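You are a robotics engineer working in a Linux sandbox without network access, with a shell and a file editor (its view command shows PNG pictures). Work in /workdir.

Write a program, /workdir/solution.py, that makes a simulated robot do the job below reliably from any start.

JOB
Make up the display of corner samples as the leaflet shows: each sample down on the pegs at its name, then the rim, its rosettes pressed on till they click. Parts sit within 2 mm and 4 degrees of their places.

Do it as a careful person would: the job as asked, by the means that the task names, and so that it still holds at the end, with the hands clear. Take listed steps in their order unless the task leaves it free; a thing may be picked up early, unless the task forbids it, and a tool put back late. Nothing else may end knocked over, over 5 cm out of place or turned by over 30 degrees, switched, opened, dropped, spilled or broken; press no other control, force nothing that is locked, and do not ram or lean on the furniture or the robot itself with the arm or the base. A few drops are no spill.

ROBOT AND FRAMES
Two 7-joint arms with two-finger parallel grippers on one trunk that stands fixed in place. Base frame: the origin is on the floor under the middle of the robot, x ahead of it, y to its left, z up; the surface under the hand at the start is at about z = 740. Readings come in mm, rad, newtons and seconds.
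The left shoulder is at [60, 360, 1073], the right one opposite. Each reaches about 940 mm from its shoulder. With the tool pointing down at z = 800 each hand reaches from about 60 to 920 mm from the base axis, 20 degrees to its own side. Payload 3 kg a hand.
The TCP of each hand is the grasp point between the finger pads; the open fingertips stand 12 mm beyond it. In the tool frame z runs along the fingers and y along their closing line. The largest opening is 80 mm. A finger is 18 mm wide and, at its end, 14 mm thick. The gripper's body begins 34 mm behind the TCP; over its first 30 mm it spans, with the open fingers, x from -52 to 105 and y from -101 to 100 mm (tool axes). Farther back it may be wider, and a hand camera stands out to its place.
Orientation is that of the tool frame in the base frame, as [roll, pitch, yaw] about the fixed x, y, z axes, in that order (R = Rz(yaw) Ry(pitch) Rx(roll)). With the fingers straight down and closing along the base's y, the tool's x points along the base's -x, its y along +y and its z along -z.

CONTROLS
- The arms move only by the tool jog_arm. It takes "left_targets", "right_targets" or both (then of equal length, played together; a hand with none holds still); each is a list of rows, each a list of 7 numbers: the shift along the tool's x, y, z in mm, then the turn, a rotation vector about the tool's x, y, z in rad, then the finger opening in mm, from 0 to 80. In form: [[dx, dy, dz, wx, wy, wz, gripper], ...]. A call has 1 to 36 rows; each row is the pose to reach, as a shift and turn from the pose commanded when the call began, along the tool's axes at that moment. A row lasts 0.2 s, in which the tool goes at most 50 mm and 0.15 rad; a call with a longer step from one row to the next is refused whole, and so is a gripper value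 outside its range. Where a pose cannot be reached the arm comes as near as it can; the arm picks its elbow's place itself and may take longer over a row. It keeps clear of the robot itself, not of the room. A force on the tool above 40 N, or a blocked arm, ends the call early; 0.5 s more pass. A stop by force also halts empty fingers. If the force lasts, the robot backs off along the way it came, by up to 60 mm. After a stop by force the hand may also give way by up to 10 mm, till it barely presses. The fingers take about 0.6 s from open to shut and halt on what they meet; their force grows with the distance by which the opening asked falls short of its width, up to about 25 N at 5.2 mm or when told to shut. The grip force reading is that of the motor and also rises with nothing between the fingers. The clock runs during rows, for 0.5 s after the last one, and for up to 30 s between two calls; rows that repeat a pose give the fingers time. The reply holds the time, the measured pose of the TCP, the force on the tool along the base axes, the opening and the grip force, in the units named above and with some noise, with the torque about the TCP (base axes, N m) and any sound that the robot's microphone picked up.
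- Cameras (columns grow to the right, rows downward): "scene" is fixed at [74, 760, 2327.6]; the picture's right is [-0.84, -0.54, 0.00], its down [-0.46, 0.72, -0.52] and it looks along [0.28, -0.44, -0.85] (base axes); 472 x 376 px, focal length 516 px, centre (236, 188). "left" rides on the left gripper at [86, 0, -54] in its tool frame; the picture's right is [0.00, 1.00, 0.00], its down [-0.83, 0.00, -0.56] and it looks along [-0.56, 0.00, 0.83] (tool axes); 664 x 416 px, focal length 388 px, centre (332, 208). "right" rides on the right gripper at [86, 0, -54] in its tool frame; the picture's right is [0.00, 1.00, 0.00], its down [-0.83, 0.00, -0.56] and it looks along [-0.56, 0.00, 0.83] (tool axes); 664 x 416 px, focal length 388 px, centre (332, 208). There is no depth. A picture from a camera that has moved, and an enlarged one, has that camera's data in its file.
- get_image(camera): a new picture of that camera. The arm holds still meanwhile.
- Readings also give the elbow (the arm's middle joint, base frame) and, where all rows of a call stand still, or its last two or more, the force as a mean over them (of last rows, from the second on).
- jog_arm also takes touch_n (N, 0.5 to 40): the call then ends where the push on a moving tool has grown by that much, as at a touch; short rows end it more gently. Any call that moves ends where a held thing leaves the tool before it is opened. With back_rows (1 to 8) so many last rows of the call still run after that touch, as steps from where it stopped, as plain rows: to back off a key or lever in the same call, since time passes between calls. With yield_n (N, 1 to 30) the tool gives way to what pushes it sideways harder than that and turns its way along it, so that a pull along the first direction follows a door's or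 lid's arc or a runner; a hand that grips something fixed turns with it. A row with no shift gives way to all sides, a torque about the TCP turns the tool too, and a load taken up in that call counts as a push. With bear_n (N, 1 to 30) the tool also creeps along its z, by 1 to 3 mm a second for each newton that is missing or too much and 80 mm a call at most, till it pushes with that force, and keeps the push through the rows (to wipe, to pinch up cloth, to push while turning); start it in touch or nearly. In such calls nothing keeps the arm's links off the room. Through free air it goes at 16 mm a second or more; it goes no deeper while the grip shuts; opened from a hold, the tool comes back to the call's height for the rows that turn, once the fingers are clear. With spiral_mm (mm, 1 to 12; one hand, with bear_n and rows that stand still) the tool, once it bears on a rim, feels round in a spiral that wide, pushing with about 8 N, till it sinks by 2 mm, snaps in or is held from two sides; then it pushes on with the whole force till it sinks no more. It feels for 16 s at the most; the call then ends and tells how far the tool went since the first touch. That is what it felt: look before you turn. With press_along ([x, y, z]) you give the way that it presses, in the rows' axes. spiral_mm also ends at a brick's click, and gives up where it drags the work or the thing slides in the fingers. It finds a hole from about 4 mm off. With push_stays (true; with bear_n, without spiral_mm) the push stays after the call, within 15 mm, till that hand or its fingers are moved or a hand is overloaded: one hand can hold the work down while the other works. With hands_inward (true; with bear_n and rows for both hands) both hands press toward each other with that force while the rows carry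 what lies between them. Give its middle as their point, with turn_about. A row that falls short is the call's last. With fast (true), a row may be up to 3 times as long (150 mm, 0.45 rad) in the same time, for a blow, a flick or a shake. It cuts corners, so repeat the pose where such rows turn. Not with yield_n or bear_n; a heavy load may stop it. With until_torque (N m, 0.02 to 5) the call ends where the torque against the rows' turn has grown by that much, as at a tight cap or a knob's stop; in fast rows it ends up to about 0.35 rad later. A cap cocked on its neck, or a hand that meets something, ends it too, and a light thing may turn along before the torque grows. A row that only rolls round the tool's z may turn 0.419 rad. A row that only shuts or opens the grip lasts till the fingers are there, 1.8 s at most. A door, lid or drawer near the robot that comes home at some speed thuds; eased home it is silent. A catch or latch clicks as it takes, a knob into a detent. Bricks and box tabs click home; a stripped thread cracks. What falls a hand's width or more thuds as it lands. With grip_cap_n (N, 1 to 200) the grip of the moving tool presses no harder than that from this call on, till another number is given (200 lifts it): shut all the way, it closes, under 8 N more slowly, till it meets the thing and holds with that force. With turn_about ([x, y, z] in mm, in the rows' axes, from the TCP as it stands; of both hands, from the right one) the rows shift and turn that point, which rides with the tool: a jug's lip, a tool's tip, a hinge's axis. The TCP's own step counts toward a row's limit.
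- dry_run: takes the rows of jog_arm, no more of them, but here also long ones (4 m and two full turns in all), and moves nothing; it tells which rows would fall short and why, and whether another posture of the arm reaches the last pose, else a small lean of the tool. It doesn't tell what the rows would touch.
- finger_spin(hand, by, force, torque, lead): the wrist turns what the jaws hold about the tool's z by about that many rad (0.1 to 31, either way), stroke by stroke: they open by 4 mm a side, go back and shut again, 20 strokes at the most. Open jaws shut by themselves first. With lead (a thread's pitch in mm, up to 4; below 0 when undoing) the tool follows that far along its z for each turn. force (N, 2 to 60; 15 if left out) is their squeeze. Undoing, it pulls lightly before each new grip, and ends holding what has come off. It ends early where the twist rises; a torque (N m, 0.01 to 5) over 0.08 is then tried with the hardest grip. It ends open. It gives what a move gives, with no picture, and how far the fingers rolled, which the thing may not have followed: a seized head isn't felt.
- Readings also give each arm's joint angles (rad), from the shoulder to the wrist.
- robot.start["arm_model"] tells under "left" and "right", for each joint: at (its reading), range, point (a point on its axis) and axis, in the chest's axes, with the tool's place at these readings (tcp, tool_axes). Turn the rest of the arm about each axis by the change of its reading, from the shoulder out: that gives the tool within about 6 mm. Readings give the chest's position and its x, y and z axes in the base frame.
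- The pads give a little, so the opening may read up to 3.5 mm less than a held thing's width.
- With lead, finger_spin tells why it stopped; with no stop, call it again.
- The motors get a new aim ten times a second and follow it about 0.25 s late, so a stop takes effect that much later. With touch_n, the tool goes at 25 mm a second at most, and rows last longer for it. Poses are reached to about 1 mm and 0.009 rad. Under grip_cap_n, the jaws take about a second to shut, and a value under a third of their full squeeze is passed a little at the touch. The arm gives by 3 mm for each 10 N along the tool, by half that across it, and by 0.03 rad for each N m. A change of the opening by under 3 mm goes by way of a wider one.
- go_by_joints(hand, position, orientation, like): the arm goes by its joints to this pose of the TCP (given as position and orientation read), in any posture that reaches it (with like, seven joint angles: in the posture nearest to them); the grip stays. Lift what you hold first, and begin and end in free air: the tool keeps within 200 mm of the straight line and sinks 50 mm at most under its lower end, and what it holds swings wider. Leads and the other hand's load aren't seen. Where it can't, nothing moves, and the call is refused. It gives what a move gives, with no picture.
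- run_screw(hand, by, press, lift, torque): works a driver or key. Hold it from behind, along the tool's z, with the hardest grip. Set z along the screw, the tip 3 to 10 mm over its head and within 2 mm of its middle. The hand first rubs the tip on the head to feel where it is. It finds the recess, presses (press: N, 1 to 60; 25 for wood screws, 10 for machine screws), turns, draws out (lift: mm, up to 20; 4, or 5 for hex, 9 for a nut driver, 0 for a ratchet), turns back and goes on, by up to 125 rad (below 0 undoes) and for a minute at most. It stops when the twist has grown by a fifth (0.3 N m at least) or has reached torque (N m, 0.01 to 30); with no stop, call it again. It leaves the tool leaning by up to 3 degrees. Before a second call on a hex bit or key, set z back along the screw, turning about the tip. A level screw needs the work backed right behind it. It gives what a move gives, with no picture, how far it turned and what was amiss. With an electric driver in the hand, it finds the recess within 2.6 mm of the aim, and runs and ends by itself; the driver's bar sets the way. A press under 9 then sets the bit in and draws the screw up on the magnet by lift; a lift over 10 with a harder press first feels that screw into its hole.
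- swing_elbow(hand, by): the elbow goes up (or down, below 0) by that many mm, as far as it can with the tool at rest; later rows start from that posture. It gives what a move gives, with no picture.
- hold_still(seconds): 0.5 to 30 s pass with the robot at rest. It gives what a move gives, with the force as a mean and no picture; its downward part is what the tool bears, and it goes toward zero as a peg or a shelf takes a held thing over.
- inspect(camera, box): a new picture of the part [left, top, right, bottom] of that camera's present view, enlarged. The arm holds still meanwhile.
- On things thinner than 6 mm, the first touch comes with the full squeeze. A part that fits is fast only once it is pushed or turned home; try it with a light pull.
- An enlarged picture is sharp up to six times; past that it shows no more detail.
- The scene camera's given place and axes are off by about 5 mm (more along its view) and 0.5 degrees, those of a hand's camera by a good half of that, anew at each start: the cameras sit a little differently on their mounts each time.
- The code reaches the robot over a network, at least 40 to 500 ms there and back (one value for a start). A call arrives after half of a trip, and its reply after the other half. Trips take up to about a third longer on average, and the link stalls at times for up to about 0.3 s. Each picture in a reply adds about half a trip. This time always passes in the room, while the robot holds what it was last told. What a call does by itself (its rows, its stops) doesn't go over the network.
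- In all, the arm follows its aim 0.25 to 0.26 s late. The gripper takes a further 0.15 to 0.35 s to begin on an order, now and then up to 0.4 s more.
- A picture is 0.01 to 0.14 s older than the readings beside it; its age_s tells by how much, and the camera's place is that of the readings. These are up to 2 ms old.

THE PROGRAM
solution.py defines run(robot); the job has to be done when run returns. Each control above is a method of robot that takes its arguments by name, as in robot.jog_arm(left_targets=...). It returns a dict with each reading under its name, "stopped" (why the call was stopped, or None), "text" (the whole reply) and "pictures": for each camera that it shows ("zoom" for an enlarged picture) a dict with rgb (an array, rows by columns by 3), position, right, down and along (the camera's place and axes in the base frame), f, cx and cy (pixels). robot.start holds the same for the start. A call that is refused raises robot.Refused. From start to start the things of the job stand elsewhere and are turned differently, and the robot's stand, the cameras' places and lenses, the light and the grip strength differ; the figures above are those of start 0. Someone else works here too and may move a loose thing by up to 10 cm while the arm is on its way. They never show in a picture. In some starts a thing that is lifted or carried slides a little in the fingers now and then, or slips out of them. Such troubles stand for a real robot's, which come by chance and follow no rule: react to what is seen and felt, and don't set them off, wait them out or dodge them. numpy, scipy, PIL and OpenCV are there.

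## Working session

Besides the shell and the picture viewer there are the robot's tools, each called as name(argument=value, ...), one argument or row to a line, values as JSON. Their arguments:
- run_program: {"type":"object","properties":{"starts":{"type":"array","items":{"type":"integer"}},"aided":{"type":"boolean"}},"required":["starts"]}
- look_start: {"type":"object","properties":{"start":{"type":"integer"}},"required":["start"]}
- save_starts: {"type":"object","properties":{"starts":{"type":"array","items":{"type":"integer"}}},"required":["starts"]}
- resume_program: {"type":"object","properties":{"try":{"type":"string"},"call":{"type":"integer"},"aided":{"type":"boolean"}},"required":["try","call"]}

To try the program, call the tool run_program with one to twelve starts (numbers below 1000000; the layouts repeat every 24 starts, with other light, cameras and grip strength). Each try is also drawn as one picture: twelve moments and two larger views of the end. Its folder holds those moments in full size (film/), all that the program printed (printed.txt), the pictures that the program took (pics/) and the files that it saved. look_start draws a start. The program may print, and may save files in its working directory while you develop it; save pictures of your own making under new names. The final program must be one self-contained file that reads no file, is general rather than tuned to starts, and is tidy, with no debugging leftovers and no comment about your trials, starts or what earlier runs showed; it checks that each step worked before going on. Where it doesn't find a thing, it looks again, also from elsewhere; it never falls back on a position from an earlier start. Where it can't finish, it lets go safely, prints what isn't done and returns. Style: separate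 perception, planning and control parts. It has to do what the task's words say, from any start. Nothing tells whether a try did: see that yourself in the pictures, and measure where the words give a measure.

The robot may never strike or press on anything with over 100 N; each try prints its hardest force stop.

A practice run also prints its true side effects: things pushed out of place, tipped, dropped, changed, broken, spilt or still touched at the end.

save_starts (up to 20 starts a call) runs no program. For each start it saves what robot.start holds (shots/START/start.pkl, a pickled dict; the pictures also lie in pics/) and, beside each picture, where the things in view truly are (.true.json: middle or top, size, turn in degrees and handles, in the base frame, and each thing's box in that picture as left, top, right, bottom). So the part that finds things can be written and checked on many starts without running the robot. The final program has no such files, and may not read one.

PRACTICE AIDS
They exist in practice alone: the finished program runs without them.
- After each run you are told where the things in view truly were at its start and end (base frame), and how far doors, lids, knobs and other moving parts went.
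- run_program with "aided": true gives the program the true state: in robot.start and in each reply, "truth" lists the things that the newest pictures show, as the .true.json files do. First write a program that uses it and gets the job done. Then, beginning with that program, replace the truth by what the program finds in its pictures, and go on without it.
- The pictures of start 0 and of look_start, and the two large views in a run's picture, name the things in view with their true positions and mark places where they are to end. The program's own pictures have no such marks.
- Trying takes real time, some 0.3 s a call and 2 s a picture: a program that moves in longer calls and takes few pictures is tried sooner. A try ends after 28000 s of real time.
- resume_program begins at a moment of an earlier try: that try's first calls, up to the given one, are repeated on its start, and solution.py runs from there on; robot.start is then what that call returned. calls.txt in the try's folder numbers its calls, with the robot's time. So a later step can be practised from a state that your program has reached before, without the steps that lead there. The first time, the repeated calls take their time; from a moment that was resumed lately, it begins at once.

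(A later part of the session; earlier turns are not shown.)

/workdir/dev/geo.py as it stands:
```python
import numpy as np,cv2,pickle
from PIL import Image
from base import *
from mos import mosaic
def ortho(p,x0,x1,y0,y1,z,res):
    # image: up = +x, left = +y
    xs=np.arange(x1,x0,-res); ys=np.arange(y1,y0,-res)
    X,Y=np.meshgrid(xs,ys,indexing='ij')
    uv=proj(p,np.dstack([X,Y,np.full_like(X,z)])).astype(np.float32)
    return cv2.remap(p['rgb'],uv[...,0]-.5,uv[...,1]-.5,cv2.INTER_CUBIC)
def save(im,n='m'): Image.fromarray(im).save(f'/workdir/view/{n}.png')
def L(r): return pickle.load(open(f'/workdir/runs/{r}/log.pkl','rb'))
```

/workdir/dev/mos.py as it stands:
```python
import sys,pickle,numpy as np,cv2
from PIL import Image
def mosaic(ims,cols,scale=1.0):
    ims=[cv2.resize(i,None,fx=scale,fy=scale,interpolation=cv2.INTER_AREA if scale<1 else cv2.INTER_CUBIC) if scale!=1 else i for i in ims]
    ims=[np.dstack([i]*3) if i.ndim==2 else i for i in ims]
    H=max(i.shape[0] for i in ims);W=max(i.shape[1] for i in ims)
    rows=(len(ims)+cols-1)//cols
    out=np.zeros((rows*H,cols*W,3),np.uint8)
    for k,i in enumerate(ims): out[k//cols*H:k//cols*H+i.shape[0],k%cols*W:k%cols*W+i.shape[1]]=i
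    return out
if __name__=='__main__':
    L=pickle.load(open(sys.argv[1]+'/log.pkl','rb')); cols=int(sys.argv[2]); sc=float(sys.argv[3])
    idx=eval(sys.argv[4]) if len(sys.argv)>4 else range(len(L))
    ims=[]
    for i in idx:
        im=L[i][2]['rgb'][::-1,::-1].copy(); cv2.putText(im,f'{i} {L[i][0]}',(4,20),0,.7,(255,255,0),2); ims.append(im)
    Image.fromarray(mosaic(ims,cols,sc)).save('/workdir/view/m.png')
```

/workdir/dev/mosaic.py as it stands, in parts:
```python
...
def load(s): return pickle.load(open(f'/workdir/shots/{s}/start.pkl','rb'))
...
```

run_program(
  starts=[0,2,4,5,6,7,16,18,19,20,21,22],
  aided=true,
)

```text
start 0: the program ran to its end; ended at 71 s after 35 calls; force stops 0; side effects: none; picture: runs/009_start0/film.png
truly, at the start (base frame, mm): gold corner sample middle [566.0, 212.0, 761.0], turned 137.0 degrees; black corner sample middle [679.0, -346.0, 760.0], turned 135.0 degrees; red corner sample middle [702.0, 216.0, 761.0], turned 137.0 degrees; white corner sample middle [770.0, -346.0, 761.0], turned 135.0 degrees; green corner sample middle [543.0, -346.0, 760.0], turned 135.0 degrees; brown corner sample middle [656.0, 215.0, 761.0], turned 137.0 degrees; blue corner sample middle [634.0, -346.0, 761.0], turned 135.0 degrees; silver corner sample middle [520.0, 210.0, 761.0], turned 137.0 degrees; orange corner sample middle [588.0, -346.0, 760.0], turned 135.0 degrees; purple corner sample middle [747.0, 218.0, 761.0], turned 137.0 degrees; beige corner sample middle [725.0, -346.0, 760.0], turned 135.0 degrees; pink corner sample middle [611.0, 213.0, 761.0], turned 137.0 degrees; short rim rail middle [654.0, 310.0, 758.0], turned 2.0 degrees; long rim rail middle [680.0, -441.0, 758.0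], turned 0.0 degrees; short rim rail middle [653.0, 358.0, 758.0], turned 2.0 degrees; long rim rail middle [680.0, -489.0, 758.0], turned 0.0 degrees
truly, at the end (base frame, mm): black corner sample middle [679.0, -346.0, 760.0], turned 135.0 degrees; red corner sample middle [702.0, 216.0, 761.0], turned 137.0 degrees; white corner sample middle [770.0, -346.0, 761.0], turned 135.0 degrees; green corner sample middle [543.0, -346.0, 760.0], turned 135.0 degrees; brown corner sample middle [656.0, 215.0, 761.0], turned 137.0 degrees; blue corner sample middle [634.0, -346.0, 761.0], turned 135.0 degrees; orange corner sample middle [588.0, -346.0, 760.0], turned 135.0 degrees; purple corner sample middle [747.0, 218.0, 761.0], turned 137.0 degrees; beige corner sample middle [725.0, -346.0, 760.0], turned 135.0 degrees; pink corner sample middle [611.0, 213.0, 761.0], turned 137.0 degrees; short rim rail middle [654.0, 310.0, 758.0], turned 2.0 degrees; long rim rail middle [680.0, -441.0, 758.0], turned 0.0 degrees; short rim rail middle [653.0, 358.0, 758.0], turned 2.0 degrees; long rim rail middle [680.0, -489.0, 758.0], turned 0.0 degrees; brass rosette middle [806.0, 267.0, 758.0], turned 92.0 degrees; brass rosette middle [863.0, 192.0, 747.0], turned 5.0 degrees

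start 2: the program ran to its end; ended at 75 s after 35 calls; force stops 0; side effects: none; picture: runs/009_start2/film.png
truly, at the start (base frame, mm): gold corner sample middle [565.0, 336.0, 761.0], turned 133.0 degrees; black corner sample middle [690.0, -252.0, 760.0], turned 135.0 degrees; red corner sample middle [702.0, 330.0, 761.0], turned 133.0 degrees; white corner sample middle [781.0, -252.0, 761.0], turned 135.0 degrees; green corner sample middle [553.0, -252.0, 760.0], turned 135.0 degrees; brown corner sample middle [656.0, 332.0, 761.0], turned 133.0 degrees; blue corner sample middle [644.0, -252.0, 761.0], turned 135.0 degrees; silver corner sample middle [520.0, 338.0, 761.0], turned 133.0 degrees; orange corner sample middle [599.0, -252.0, 760.0], turned 135.0 degrees; purple corner sample middle [747.0, 328.0, 761.0], turned 133.0 degrees; beige corner sample middle [735.0, -252.0, 760.0], turned 135.0 degrees; pink corner sample middle [611.0, 334.0, 761.0], turned 133.0 degrees; short rim rail middle [662.0, 427.0, 758.0], turned -2.0 degrees; long rim rail middle [691.0, -347.0, 758.0], turned 0.0 degrees; short rim rail middle [680.0, 518.0, 747.0], turned -177.0 degrees; long rim rail middle [734.0, -477.0, 747.0], turned 21.0 degrees
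truly, at the end (base frame, mm): gold corner sample middle [565.0, 336.0, 761.0], turned 133.0 degrees; black corner sample middle [690.0, -252.0, 760.0], turned 135.0 degrees; red corner sample middle [702.0, 330.0, 761.0], turned 133.0 degrees; white corner sample middle [781.0, -252.0, 761.0], turned 135.0 degrees; green corner sample middle [553.0, -252.0, 760.0], turned 135.0 degrees; brown corner sample middle [656.0, 332.0, 761.0], turned 133.0 degrees; blue corner sample middle [644.0, -252.0, 761.0], turned 135.0 degrees; silver corner sample middle [520.0, 338.0, 761.0], turned 133.0 degrees; orange corner sample middle [599.0, -252.0, 760.0], turned 135.0 degrees; purple corner sample middle [747.0, 328.0, 761.0], turned 133.0 degrees; beige corner sample middle [735.0, -252.0, 760.0], turned 135.0 degrees; pink corner sample middle [611.0, 334.0, 761.0], turned 133.0 degrees; short rim rail middle [662.0, 427.0, 758.0], turned -2.0 degrees; long rim rail middle [691.0, -347.0, 758.0], turned 0.0 degrees; short rim rail middle [680.0, 518.0, 747.0], turned -177.0 degrees; long rim rail middle [734.0, -477.0, 747.0], turned 21.0 degrees
SHORT left [ 588.   40. 1082.] 4.5 0.003 None ["left joints allow a turn about the tool's z of: [4.712, -1.571]"] [0.194, 0.37, 0.368, 1.541, 0.005, 1.48, 0.555]
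SHORT left [751. 358. 969.] 4.1 0.002 None ["left joints allow a turn about the tool's z of: [4.189, -2.094]"] [-0.398, 0.602, 0.501, 1.552, -0.316, 1.068, 0.183]

start 4: the program ran to its end; ended at 70 s after 35 calls; force stops 0; side effects: none; picture: runs/009_start4/film.png
truly, at the start (base frame, mm): gold corner sample middle [573.0, 264.0, 761.0], turned 135.0 degrees; black corner sample middle [679.0, -296.0, 760.0], turned 135.0 degrees; red corner sample middle [709.0, 264.0, 761.0], turned 135.0 degrees; white corner sample middle [925.0, -291.0, 750.0], turned 3.0 degrees; green corner sample middle [542.0, -296.0, 760.0], turned 135.0 degrees; brown corner sample middle [664.0, 264.0, 761.0], turned 135.0 degrees; blue corner sample middle [633.0, -296.0, 761.0], turned 135.0 degrees; silver corner sample middle [527.0, 264.0, 761.0], turned 135.0 degrees; orange corner sample middle [588.0, -296.0, 760.0], turned 135.0 degrees; purple corner sample middle [755.0, 264.0, 761.0], turned 135.0 degrees; beige corner sample middle [724.0, -296.0, 760.0], turned 135.0 degrees; pink corner sample middle [618.0, 264.0, 761.0], turned 135.0 degrees; short rim rail middle [665.0, 359.0, 758.0], turned 0.0 degrees; long rim rail middle [680.0, -391.0, 758.0], turned 0.0 degrees; short rim rail middle [675.0, 467.0, 753.0], turned -14.0 degrees; long rim rail middle [758.0, -509.0, 747.0], turned 20.0 degrees
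truly, at the end (base frame, mm): gold corner sample middle [573.0, 264.0, 761.0], turned 135.0 degrees; black corner sample middle [679.0, -296.0, 760.0], turned 135.0 degrees; red corner sample middle [709.0, 264.0, 761.0], turned 135.0 degrees; white corner sample middle [925.0, -291.0, 750.0], turned 3.0 degrees; green corner sample middle [542.0, -296.0, 760.0], turned 135.0 degrees; brown corner sample middle [664.0, 264.0, 761.0], turned 135.0 degrees; blue corner sample middle [633.0, -296.0, 761.0], turned 135.0 degrees; silver corner sample middle [527.0, 264.0, 761.0], turned 135.0 degrees; orange corner sample middle [588.0, -296.0, 760.0], turned 135.0 degrees; purple corner sample middle [755.0, 264.0, 761.0], turned 135.0 degrees; beige corner sample middle [724.0, -296.0, 760.0], turned 135.0 degrees; pink corner sample middle [618.0, 264.0, 761.0], turned 135.0 degrees; short rim rail middle [665.0, 359.0, 758.0], turned 0.0 degrees; long rim rail middle [680.0, -391.0, 758.0], turned 0.0 degrees; short rim rail middle [675.0, 467.0, 753.0], turned -14.0 degrees; long rim rail middle [758.0, -509.0, 747.0], turned 20.0 degrees
SHORT left [751. 314. 969.] 4.5 0.004 None ["left joints allow a turn about the tool's z of: [4.189, -2.094]"] [-0.232, 0.555, 0.367, 1.578, -0.223, 1.047, 0.197]
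SHORT left [ 400  400 1080] 4.8 0.008 None ["left joints allow a turn about the tool's z of: [4.538, -3.142]"] [-0.375, -0.67, 0.23, 2.669, 0.159, 1.133, -0.265]

start 5: the program ran to its end; ended at 78 s after 35 calls; force stops 0; side effects: none; picture: runs/009_start5/film.png
truly, at the start (base frame, mm): gold corner sample middle [577.0, 177.0, 761.0], turned 135.0 degrees; black corner sample middle [679.0, -396.0, 760.0], turned 135.0 degrees; red corner sample middle [713.0, 175.0, 761.0], turned 135.0 degrees; white corner sample middle [926.0, -408.0, 750.0], turned -36.0 degrees; green corner sample middle [542.0, -396.0, 760.0], turned 135.0 degrees; brown corner sample middle [668.0, 176.0, 761.0], turned 135.0 degrees; blue corner sample middle [633.0, -396.0, 761.0], turned 135.0 degrees; silver corner sample middle [531.0, 177.0, 761.0], turned 135.0 degrees; orange corner sample middle [588.0, -396.0, 760.0], turned 135.0 degrees; purple corner sample middle [759.0, 175.0, 761.0], turned 135.0 degrees; beige corner sample middle [724.0, -396.0, 760.0], turned 135.0 degrees; pink corner sample middle [622.0, 176.0, 761.0], turned 135.0 degrees; short rim rail middle [670.0, 271.0, 758.0], turned 0.0 degrees; long rim rail middle [680.0, -491.0, 758.0], turned 0.0 degrees; short rim rail middle [689.0, 374.0, 754.0], turned -26.0 degrees; long rim rail middle [606.0, -562.0, 757.0], turned -11.0 degrees
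truly, at the end (base frame, mm): gold corner sample middle [577.0, 177.0, 761.0], turned 135.0 degrees; black corner sample middle [679.0, -396.0, 760.0], turned 135.0 degrees; red corner sample middle [713.0, 175.0, 761.0], turned 135.0 degrees; white corner sample middle [926.0, -408.0, 750.0], turned -36.0 degrees; green corner sample middle [542.0, -396.0, 760.0], turned 135.0 degrees; brown corner sample middle [668.0, 176.0, 761.0], turned 135.0 degrees; blue corner sample middle [633.0, -396.0, 761.0], turned 135.0 degrees; silver corner sample middle [531.0, 177.0, 761.0], turned 135.0 degrees; orange corner sample middle [588.0, -396.0, 760.0], turned 135.0 degrees; purple corner sample middle [759.0, 175.0, 761.0], turned 135.0 degrees; beige corner sample middle [724.0, -396.0, 760.0], turned 135.0 degrees; pink corner sample middle [622.0, 176.0, 761.0], turned 135.0 degrees; short rim rail middle [670.0, 271.0, 758.0], turned 0.0 degrees; long rim rail middle [680.0, -491.0, 758.0], turned 0.0 degrees; short rim rail middle [689.0, 374.0, 754.0], turned -26.0 degrees; long rim rail middle [606.0, -562.0, 757.0], turned -11.0 degrees
SHORT right [ 615. -138.  870.] 4.6 0.009 None ["right joints allow a turn about the tool's z of: [1.571, -5.411]"] [0.311, 0.428, 0.068, 2.053, -0.035, 0.667, 1.182]

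start 6: the program ran to its end; ended at 69 s after 35 calls; force stops 0; side effects: none; picture: runs/009_start6/film.png
truly, at the start (base frame, mm): gold corner sample middle [573.0, 214.0, 761.0], turned 135.0 degrees; black corner sample middle [676.0, -373.0, 760.0], turned 131.0 degrees; red corner sample middle [709.0, 214.0, 761.0], turned 135.0 degrees; white corner sample middle [767.0, -380.0, 761.0], turned 131.0 degrees; green corner sample middle [540.0, -363.0, 760.0], turned 131.0 degrees; brown corner sample middle [664.0, 214.0, 761.0], turned 135.0 degrees; blue corner sample middle [631.0, -370.0, 761.0], turned 131.0 degrees; silver corner sample middle [435.0, 195.0, 750.0], turned 111.0 degrees; orange corner sample middle [585.0, -366.0, 760.0], turned 131.0 degrees; purple corner sample middle [755.0, 214.0, 761.0], turned 135.0 degrees; beige corner sample middle [721.0, -377.0, 760.0], turned 131.0 degrees; pink corner sample middle [618.0, 214.0, 761.0], turned 135.0 degrees; short rim rail middle [679.0, 404.0, 747.0], turned -4.0 degrees; long rim rail middle [670.0, -468.0, 758.0], turned -4.0 degrees; short rim rail middle [644.0, 330.0, 758.0], turned -3.0 degrees; long rim rail middle [725.0, -564.0, 747.0], turned -4.0 degrees
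truly, at the end (base frame, mm): gold corner sample middle [573.0, 214.0, 761.0], turned 135.0 degrees; black corner sample middle [676.0, -373.0, 760.0], turned 131.0 degrees; red corner sample middle [709.0, 214.0, 761.0], turned 135.0 degrees; white corner sample middle [767.0, -380.0, 761.0], turned 131.0 degrees; green corner sample middle [540.0, -363.0, 760.0], turned 131.0 degrees; brown corner sample middle [664.0, 214.0, 761.0], turned 135.0 degrees; blue corner sample middle [631.0, -370.0, 761.0], turned 131.0 degrees; silver corner sample middle [435.0, 195.0, 750.0], turned 111.0 degrees; orange corner sample middle [585.0, -366.0, 760.0], turned 131.0 degrees; purple corner sample middle [755.0, 214.0, 761.0], turned 135.0 degrees; beige corner sample middle [721.0, -377.0, 760.0], turned 131.0 degrees; pink corner sample middle [618.0, 214.0, 761.0], turned 135.0 degrees; short rim rail middle [679.0, 404.0, 747.0], turned -4.0 degrees; long rim rail middle [670.0, -468.0, 758.0], turned -4.0 degrees; short rim rail middle [644.0, 330.0, 758.0], turned -3.0 degrees; long rim rail middle [725.0, -564.0, 747.0], turned -4.0 degrees
SHORT left [ 400  400 1080] 4.0 0.003 None ["left joints allow a turn about the tool's z of: [4.538, -3.142]"] [-0.321, -0.682, 0.178, 2.667, 0.122, 1.15, -0.236]

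start 7: the program ran to its end; ended at 73 s after 35 calls; force stops 0; side effects: none; picture: runs/009_start7/film.png
truly, at the start (base frame, mm): gold corner sample middle [579.0, 126.0, 761.0], turned 137.0 degrees; black corner sample middle [681.0, -462.0, 760.0], turned 139.0 degrees; red corner sample middle [716.0, 131.0, 761.0], turned 137.0 degrees; white corner sample middle [771.0, -456.0, 761.0], turned 139.0 degrees; green corner sample middle [544.0, -471.0, 760.0], turned 139.0 degrees; brown corner sample middle [670.0, 129.0, 761.0], turned 137.0 degrees; blue corner sample middle [635.0, -465.0, 761.0], turned 139.0 degrees; silver corner sample middle [534.0, 124.0, 761.0], turned 137.0 degrees; orange corner sample middle [590.0, -468.0, 760.0], turned 139.0 degrees; purple corner sample middle [761.0, 132.0, 761.0], turned 137.0 degrees; beige corner sample middle [726.0, -459.0, 760.0], turned 139.0 degrees; pink corner sample middle [625.0, 128.0, 761.0], turned 137.0 degrees; short rim rail middle [677.0, 340.0, 747.0], turned 173.0 degrees; long rim rail middle [688.0, -557.0, 758.0], turned 4.0 degrees; short rim rail middle [666.0, 272.0, 758.0], turned 2.0 degrees; long rim rail middle [593.0, -646.0, 755.0], turned 17.0 degrees
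truly, at the end (base frame, mm): gold corner sample middle [579.0, 126.0, 761.0], turned 137.0 degrees; black corner sample middle [681.0, -462.0, 760.0], turned 139.0 degrees; red corner sample middle [716.0, 131.0, 761.0], turned 137.0 degrees; white corner sample middle [771.0, -456.0, 761.0], turned 139.0 degrees; green corner sample middle [544.0, -471.0, 760.0], turned 139.0 degrees; brown corner sample middle [670.0, 129.0, 761.0], turned 137.0 degrees; blue corner sample middle [635.0, -465.0, 761.0], turned 139.0 degrees; silver corner sample middle [534.0, 124.0, 761.0], turned 137.0 degrees; orange corner sample middle [590.0, -468.0, 760.0], turned 139.0 degrees; purple corner sample middle [761.0, 132.0, 761.0], turned 137.0 degrees; beige corner sample middle [726.0, -459.0, 760.0], turned 139.0 degrees; pink corner sample middle [625.0, 128.0, 761.0], turned 137.0 degrees; short rim rail middle [677.0, 340.0, 747.0], turned 173.0 degrees; long rim rail middle [688.0, -557.0, 758.0], turned 4.0 degrees; short rim rail middle [666.0, 272.0, 758.0], turned 2.0 degrees; long rim rail middle [593.0, -646.0, 755.0], turned 17.0 degrees
SHORT right [ 400 -400 1080] 5.2 0.003 None ["right joints allow a turn about the tool's z of: [3.142, -4.538]"] [-1.031, -0.941, 0.77, 2.611, 0.614, 1.353, -0.665]
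SHORT left [ 640. -147.  912.] 16.5 0.596 None ['left hand out of reach, approached as far as the arm can: row 1 (row 1: the arm is stretched; short by 3.0 mm and 0.052 rad)', "left joints allow a turn about the tool's z of: [3.491, -2.269]"] [0.777, 1.299, 0.033, 0.393, -0.232, 1.656, -0.19]

start 16: the program ran to its end; ended at 73 s after 35 calls; force stops 0; side effects: none; picture: runs/009_start16/film.png
truly, at the start (base frame, mm): gold corner sample middle [573.0, 164.0, 761.0], turned 135.0 degrees; black corner sample middle [679.0, -396.0, 760.0], turned 135.0 degrees; red corner sample middle [709.0, 164.0, 761.0], turned 135.0 degrees; white corner sample middle [770.0, -396.0, 761.0], turned 135.0 degrees; green corner sample middle [542.0, -396.0, 760.0], turned 135.0 degrees; brown corner sample middle [664.0, 164.0, 761.0], turned 135.0 degrees; blue corner sample middle [633.0, -396.0, 761.0], turned 135.0 degrees; silver corner sample middle [527.0, 164.0, 761.0], turned 135.0 degrees; orange corner sample middle [588.0, -396.0, 760.0], turned 135.0 degrees; purple corner sample middle [755.0, 164.0, 761.0], turned 135.0 degrees; beige corner sample middle [724.0, -396.0, 760.0], turned 135.0 degrees; pink corner sample middle [618.0, 164.0, 761.0], turned 135.0 degrees; short rim rail middle [665.0, 259.0, 758.0], turned 0.0 degrees; long rim rail middle [680.0, -491.0, 758.0], turned 0.0 degrees; short rim rail middle [637.0, 397.0, 747.0], turned -163.0 degrees; long rim rail middle [704.0, -603.0, 752.0], turned -12.0 degrees
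truly, at the end (base frame, mm): gold corner sample middle [573.0, 164.0, 761.0], turned 135.0 degrees; black corner sample middle [679.0, -396.0, 760.0], turned 135.0 degrees; red corner sample middle [709.0, 164.0, 761.0], turned 135.0 degrees; white corner sample middle [770.0, -396.0, 761.0], turned 135.0 degrees; green corner sample middle [542.0, -396.0, 760.0], turned 135.0 degrees; brown corner sample middle [664.0, 164.0, 761.0], turned 135.0 degrees; blue corner sample middle [633.0, -396.0, 761.0], turned 135.0 degrees; silver corner sample middle [527.0, 164.0, 761.0], turned 135.0 degrees; orange corner sample middle [588.0, -396.0, 760.0], turned 135.0 degrees; purple corner sample middle [755.0, 164.0, 761.0], turned 135.0 degrees; beige corner sample middle [724.0, -396.0, 760.0], turned 135.0 degrees; pink corner sample middle [618.0, 164.0, 761.0], turned 135.0 degrees; short rim rail middle [665.0, 259.0, 758.0], turned 0.0 degrees; long rim rail middle [680.0, -491.0, 758.0], turned 0.0 degrees; short rim rail middle [637.0, 397.0, 747.0], turned -163.0 degrees; long rim rail middle [704.0, -603.0, 752.0], turned -12.0 degrees

start 18: the program ran to its end; ended at 68 s after 35 calls; force stops 0; side effects: none; picture: runs/009_start18/film.png
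truly, at the start (base frame, mm): gold corner sample middle [577.0, 170.0, 761.0], turned 140.0 degrees; black corner sample middle [679.0, -396.0, 760.0], turned 135.0 degrees; red corner sample middle [713.0, 183.0, 761.0], turned 140.0 degrees; white corner sample middle [770.0, -396.0, 761.0], turned 135.0 degrees; green corner sample middle [543.0, -396.0, 760.0], turned 135.0 degrees; brown corner sample middle [668.0, 179.0, 761.0], turned 140.0 degrees; blue corner sample middle [634.0, -396.0, 761.0], turned 135.0 degrees; silver corner sample middle [532.0, 166.0, 761.0], turned 140.0 degrees; orange corner sample middle [588.0, -396.0, 760.0], turned 135.0 degrees; purple corner sample middle [758.0, 187.0, 761.0], turned 140.0 degrees; beige corner sample middle [725.0, -396.0, 760.0], turned 135.0 degrees; pink corner sample middle [622.0, 174.0, 761.0], turned 140.0 degrees; short rim rail middle [660.0, 273.0, 758.0], turned 5.0 degrees; long rim rail middle [680.0, -491.0, 758.0], turned 0.0 degrees; short rim rail middle [565.0, 364.0, 747.0], turned 19.0 degrees; long rim rail middle [810.0, -550.0, 758.0], turned -2.0 degrees
truly, at the end (base frame, mm): gold corner sample middle [577.0, 170.0, 761.0], turned 140.0 degrees; black corner sample middle [679.0, -396.0, 760.0], turned 135.0 degrees; red corner sample middle [713.0, 183.0, 761.0], turned 140.0 degrees; white corner sample middle [770.0, -396.0, 761.0], turned 135.0 degrees; green corner sample middle [543.0, -396.0, 760.0], turned 135.0 degrees; brown corner sample middle [668.0, 179.0, 761.0], turned 140.0 degrees; blue corner sample middle [634.0, -396.0, 761.0], turned 135.0 degrees; silver corner sample middle [532.0, 166.0, 761.0], turned 140.0 degrees; orange corner sample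 middle [588.0, -396.0, 760.0], turned 135.0 degrees; purple corner sample middle [758.0, 187.0, 761.0], turned 140.0 degrees; beige corner sample middle [725.0, -396.0, 760.0], turned 135.0 degrees; pink corner sample middle [622.0, 174.0, 761.0], turned 140.0 degrees; short rim rail middle [660.0, 273.0, 758.0], turned 5.0 degrees; long rim rail middle [680.0, -491.0, 758.0], turned 0.0 degrees; short rim rail middle [565.0, 364.0, 747.0], turned 19.0 degrees; long rim rail middle [810.0, -550.0, 758.0], turned -2.0 degrees

start 19: the program ran to its end; ended at 66 s after 35 calls; force stops 0; side effects: none; picture: runs/009_start19/film.png
truly, at the start (base frame, mm): gold corner sample middle [573.0, 314.0, 761.0], turned 135.0 degrees; black corner sample middle [691.0, -263.0, 760.0], turned 135.0 degrees; red corner sample middle [709.0, 314.0, 761.0], turned 135.0 degrees; white corner sample middle [782.0, -262.0, 761.0], turned 135.0 degrees; green corner sample middle [453.0, -248.0, 751.0], turned 127.0 degrees; brown corner sample middle [664.0, 314.0, 761.0], turned 135.0 degrees; blue corner sample middle [645.0, -263.0, 761.0], turned 135.0 degrees; silver corner sample middle [527.0, 314.0, 761.0], turned 135.0 degrees; orange corner sample middle [600.0, -263.0, 760.0], turned 135.0 degrees; purple corner sample middle [755.0, 314.0, 761.0], turned 135.0 degrees; beige corner sample middle [736.0, -262.0, 760.0], turned 135.0 degrees; pink corner sample middle [618.0, 314.0, 761.0], turned 135.0 degrees; short rim rail middle [665.0, 409.0, 758.0], turned 0.0 degrees; long rim rail middle [692.0, -358.0, 758.0], turned 0.0 degrees; short rim rail middle [616.0, 533.0, 747.0], turned -170.0 degrees; long rim rail middle [761.0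, -461.0, 754.0], turned -21.0 degrees
truly, at the end (base frame, mm): gold corner sample middle [573.0, 314.0, 761.0], turned 135.0 degrees; black corner sample middle [691.0, -263.0, 760.0], turned 135.0 degrees; red corner sample middle [709.0, 314.0, 761.0], turned 135.0 degrees; white corner sample middle [782.0, -262.0, 761.0], turned 135.0 degrees; green corner sample middle [453.0, -248.0, 751.0], turned 127.0 degrees; brown corner sample middle [664.0, 314.0, 761.0], turned 135.0 degrees; blue corner sample middle [645.0, -263.0, 761.0], turned 135.0 degrees; silver corner sample middle [527.0, 314.0, 761.0], turned 135.0 degrees; orange corner sample middle [600.0, -263.0, 760.0], turned 135.0 degrees; purple corner sample middle [755.0, 314.0, 761.0], turned 135.0 degrees; beige corner sample middle [736.0, -262.0, 760.0], turned 135.0 degrees; pink corner sample middle [618.0, 314.0, 761.0], turned 135.0 degrees; short rim rail middle [665.0, 409.0, 758.0], turned 0.0 degrees; long rim rail middle [692.0, -358.0, 758.0], turned 0.0 degrees; short rim rail middle [616.0, 533.0, 747.0], turned -170.0 degrees; long rim rail middle [761.0, -461.0, 754.0], turned -21.0 degrees
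SHORT right [ 400 -400 1080] 5.4 0.002 None ["right joints allow a turn about the tool's z of: [3.142, -4.538]"] [-0.223, -0.684, 0.103, 2.676, 0.07, 1.147, -0.171]
SHORT left [ 588.   40. 1082.] 6.2 0.002 None ["left joints allow a turn about the tool's z of: [4.712, -1.571]"] [0.284, 0.346, 0.258, 1.559, 0.049, 1.473, 0.527]
SHORT left [627.  39. 870.] 4.7 0.004 None ["left joints allow a turn about the tool's z of: [5.411, -1.222]"] [0.447, 0.578, 0.077, 1.791, -0.063, 0.78, 1.34]

start 20: the program ran to its end; ended at 67 s after 35 calls; force stops 0; side effects: none; picture: runs/009_start20/film.png
truly, at the start (base frame, mm): gold corner sample middle [573.0, 264.0, 761.0], turned 135.0 degrees; black corner sample middle [684.0, -306.0, 760.0], turned 133.0 degrees; red corner sample middle [709.0, 264.0, 761.0], turned 135.0 degrees; white corner sample middle [775.0, -308.0, 761.0], turned 133.0 degrees; green corner sample middle [547.0, -302.0, 760.0], turned 133.0 degrees; brown corner sample middle [664.0, 264.0, 761.0], turned 135.0 degrees; blue corner sample middle [638.0, -304.0, 761.0], turned 133.0 degrees; silver corner sample middle [527.0, 264.0, 761.0], turned 135.0 degrees; orange corner sample middle [593.0, -303.0, 760.0], turned 133.0 degrees; purple corner sample middle [755.0, 264.0, 761.0], turned 135.0 degrees; beige corner sample middle [729.0, -307.0, 760.0], turned 133.0 degrees; pink corner sample middle [618.0, 264.0, 761.0], turned 135.0 degrees; short rim rail middle [665.0, 359.0, 758.0], turned 0.0 degrees; long rim rail middle [682.0, -401.0, 758.0], turned -2.0 degrees; short rim rail middle [661.0, 460.0, 752.0], turned 171.0 degrees; long rim rail middle [681.0, -449.0, 758.0], turned -2.0 degrees
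truly, at the end (base frame, mm): gold corner sample middle [573.0, 264.0, 761.0], turned 135.0 degrees; black corner sample middle [684.0, -306.0, 760.0], turned 133.0 degrees; red corner sample middle [709.0, 264.0, 761.0], turned 135.0 degrees; white corner sample middle [775.0, -308.0, 761.0], turned 133.0 degrees; green corner sample middle [547.0, -302.0, 760.0], turned 133.0 degrees; brown corner sample middle [664.0, 264.0, 761.0], turned 135.0 degrees; blue corner sample middle [638.0, -304.0, 761.0], turned 133.0 degrees; silver corner sample middle [527.0, 264.0, 761.0], turned 135.0 degrees; orange corner sample middle [593.0, -303.0, 760.0], turned 133.0 degrees; purple corner sample middle [755.0, 264.0, 761.0], turned 135.0 degrees; beige corner sample middle [729.0, -307.0, 760.0], turned 133.0 degrees; pink corner sample middle [618.0, 264.0, 761.0], turned 135.0 degrees; short rim rail middle [665.0, 359.0, 758.0], turned 0.0 degrees; long rim rail middle [682.0, -401.0, 758.0], turned -2.0 degrees; short rim rail middle [661.0, 460.0, 752.0], turned 171.0 degrees; long rim rail middle [681.0, -449.0, 758.0], turned -2.0 degrees

start 21: the program ran to its end; ended at 71 s after 35 calls; force stops 0; side effects: none; picture: runs/009_start21/film.png
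truly, at the start (base frame, mm): gold corner sample middle [617.0, 266.0, 761.0], turned 136.0 degrees; black corner sample middle [729.0, -296.0, 760.0], turned 135.0 degrees; red corner sample middle [753.0, 268.0, 761.0], turned 136.0 degrees; white corner sample middle [820.0, -296.0, 761.0], turned 135.0 degrees; green corner sample middle [593.0, -296.0, 760.0], turned 135.0 degrees; brown corner sample middle [708.0, 267.0, 761.0], turned 136.0 degrees; blue corner sample middle [684.0, -296.0, 761.0], turned 135.0 degrees; silver corner sample middle [571.0, 265.0, 761.0], turned 136.0 degrees; orange corner sample middle [638.0, -296.0, 760.0], turned 135.0 degrees; purple corner sample middle [799.0, 268.0, 761.0], turned 136.0 degrees; beige corner sample middle [775.0, -296.0, 760.0], turned 135.0 degrees; pink corner sample middle [662.0, 266.0, 761.0], turned 136.0 degrees; short rim rail middle [707.0, 362.0, 758.0], turned 1.0 degrees; long rim rail middle [730.0, -391.0, 758.0], turned 0.0 degrees; short rim rail middle [657.0, 439.0, 755.0], turned -7.0 degrees; long rim rail middle [696.0, -507.0, 753.0], turned 161.0 degrees
truly, at the end (base frame, mm): gold corner sample middle [617.0, 266.0, 761.0], turned 136.0 degrees; black corner sample middle [729.0, -296.0, 760.0], turned 135.0 degrees; red corner sample middle [753.0, 268.0, 761.0], turned 136.0 degrees; white corner sample middle [820.0, -296.0, 761.0], turned 135.0 degrees; green corner sample middle [593.0, -296.0, 760.0], turned 135.0 degrees; brown corner sample middle [708.0, 267.0, 761.0], turned 136.0 degrees; blue corner sample middle [684.0, -296.0, 761.0], turned 135.0 degrees; silver corner sample middle [571.0, 265.0, 761.0], turned 136.0 degrees; orange corner sample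 middle [638.0, -296.0, 760.0], turned 135.0 degrees; purple corner sample middle [799.0, 268.0, 761.0], turned 136.0 degrees; beige corner sample middle [775.0, -296.0, 760.0], turned 135.0 degrees; pink corner sample middle [662.0, 266.0, 761.0], turned 136.0 degrees; short rim rail middle [707.0, 362.0, 758.0], turned 1.0 degrees; long rim rail middle [730.0, -391.0, 758.0], turned 0.0 degrees; short rim rail middle [657.0, 439.0, 755.0], turned -7.0 degrees; long rim rail middle [696.0, -507.0, 753.0], turned 161.0 degrees
SHORT right [ 588. -180. 1082.] 4.0 0.002 None ["right joints allow a turn about the tool's z of: [1.745, -4.014]"] [0.199, 0.164, 0.11, 1.792, 0.061, 1.435, 0.291]
SHORT right [666. -38. 870.] 4.1 0.004 None ["right joints allow a turn about the tool's z of: [1.222, -5.411]"] [0.463, 0.67, 0.026, 1.628, -0.021, 0.845, 1.281]
SHORT right [ 751. -346.  969.] 5.5 0.006 None ["right joints allow a turn about the tool's z of: [2.094, -4.189]"] [-0.253, 0.538, 0.332, 1.595, -0.19, 1.038, 0.129]
SHORT left [ 588.   40. 1082.] 4.1 0.003 None ["left joints allow a turn about the tool's z of: [4.712, -1.571]"] [0.25, 0.358, 0.309, 1.534, 0.028, 1.485, 0.546]

start 22: the program ran to its end; ended at 70 s after 35 calls; force stops 0; side effects: none; picture: runs/009_start22/film.png
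truly, at the start (base frame, mm): gold corner sample middle [572.0, 316.0, 761.0], turned 139.0 degrees; black corner sample middle [677.0, -263.0, 760.0], turned 134.0 degrees; red corner sample middle [708.0, 325.0, 761.0], turned 139.0 degrees; white corner sample middle [768.0, -266.0, 761.0], turned 134.0 degrees; green corner sample middle [540.0, -260.0, 760.0], turned 134.0 degrees; brown corner sample middle [662.0, 322.0, 761.0], turned 139.0 degrees; blue corner sample middle [631.0, -262.0, 761.0], turned 134.0 degrees; silver corner sample middle [526.0, 313.0, 761.0], turned 139.0 degrees; orange corner sample middle [586.0, -261.0, 760.0], turned 134.0 degrees; purple corner sample middle [753.0, 328.0, 761.0], turned 139.0 degrees; beige corner sample middle [722.0, -264.0, 760.0], turned 134.0 degrees; pink corner sample middle [617.0, 319.0, 761.0], turned 139.0 degrees; short rim rail middle [657.0, 417.0, 758.0], turned 4.0 degrees; long rim rail middle [527.0, -366.0, 758.0], turned 177.0 degrees; short rim rail middle [653.0, 525.0, 747.0], turned 1.0 degrees; long rim rail middle [569.0, -446.0, 747.0], turned 0.0 degrees
truly, at the end (base frame, mm): gold corner sample middle [572.0, 316.0, 761.0], turned 139.0 degrees; black corner sample middle [677.0, -263.0, 760.0], turned 134.0 degrees; red corner sample middle [708.0, 325.0, 761.0], turned 139.0 degrees; white corner sample middle [768.0, -266.0, 761.0], turned 134.0 degrees; green corner sample middle [540.0, -260.0, 760.0], turned 134.0 degrees; brown corner sample middle [662.0, 322.0, 761.0], turned 139.0 degrees; blue corner sample middle [631.0, -262.0, 761.0], turned 134.0 degrees; silver corner sample middle [526.0, 313.0, 761.0], turned 139.0 degrees; orange corner sample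 middle [586.0, -261.0, 760.0], turned 134.0 degrees; purple corner sample middle [753.0, 328.0, 761.0], turned 139.0 degrees; beige corner sample middle [722.0, -264.0, 760.0], turned 134.0 degrees; pink corner sample middle [617.0, 319.0, 761.0], turned 139.0 degrees; short rim rail middle [657.0, 417.0, 758.0], turned 4.0 degrees; long rim rail middle [527.0, -366.0, 758.0], turned 177.0 degrees; short rim rail middle [653.0, 525.0, 747.0], turned 1.0 degrees; long rim rail middle [569.0, -446.0, 747.0], turned 0.0 degrees
SHORT left [ 588.   40. 1082.] 4.3 0.005 None ["left joints allow a turn about the tool's z of: [4.712, -1.571]"] [0.302, 0.354, 0.237, 1.534, 0.049, 1.487, 0.529]
```

```bash
cd /workdir
cd dev; python3 - <<'E'
from geo import *
ims=[]
for s in (0,4,5,7,18,21):
    l=L(f'009_start{s}')
    print(s,[(t['centre'],t['size']) for t in pickle.load(open(f'/workdir/runs/009_start{s}/ros.pkl','rb'))])
    for i in (13,12,11,4,5,6):
        im=l[i][2]['rgb'][::-1,::-1].copy(); cv2.putText(im,f'{s} {i}',(4,30),0,1,(255,255,0),2); ims.append(im)
for s in (2,6,16,19,20,22): print(s,[t['centre'] for t in pickle.load(open(f'/workdir/runs/009_start{s}/ros.pkl','rb'))])
save(mosaic(ims,6,.5))
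E
```

```text
0 []
4 []
5 []
7 []
18 []
21 []
2 []
6 []
16 [[815.0, 211.0, 758.0]]
19 []
20 []
22 []
```

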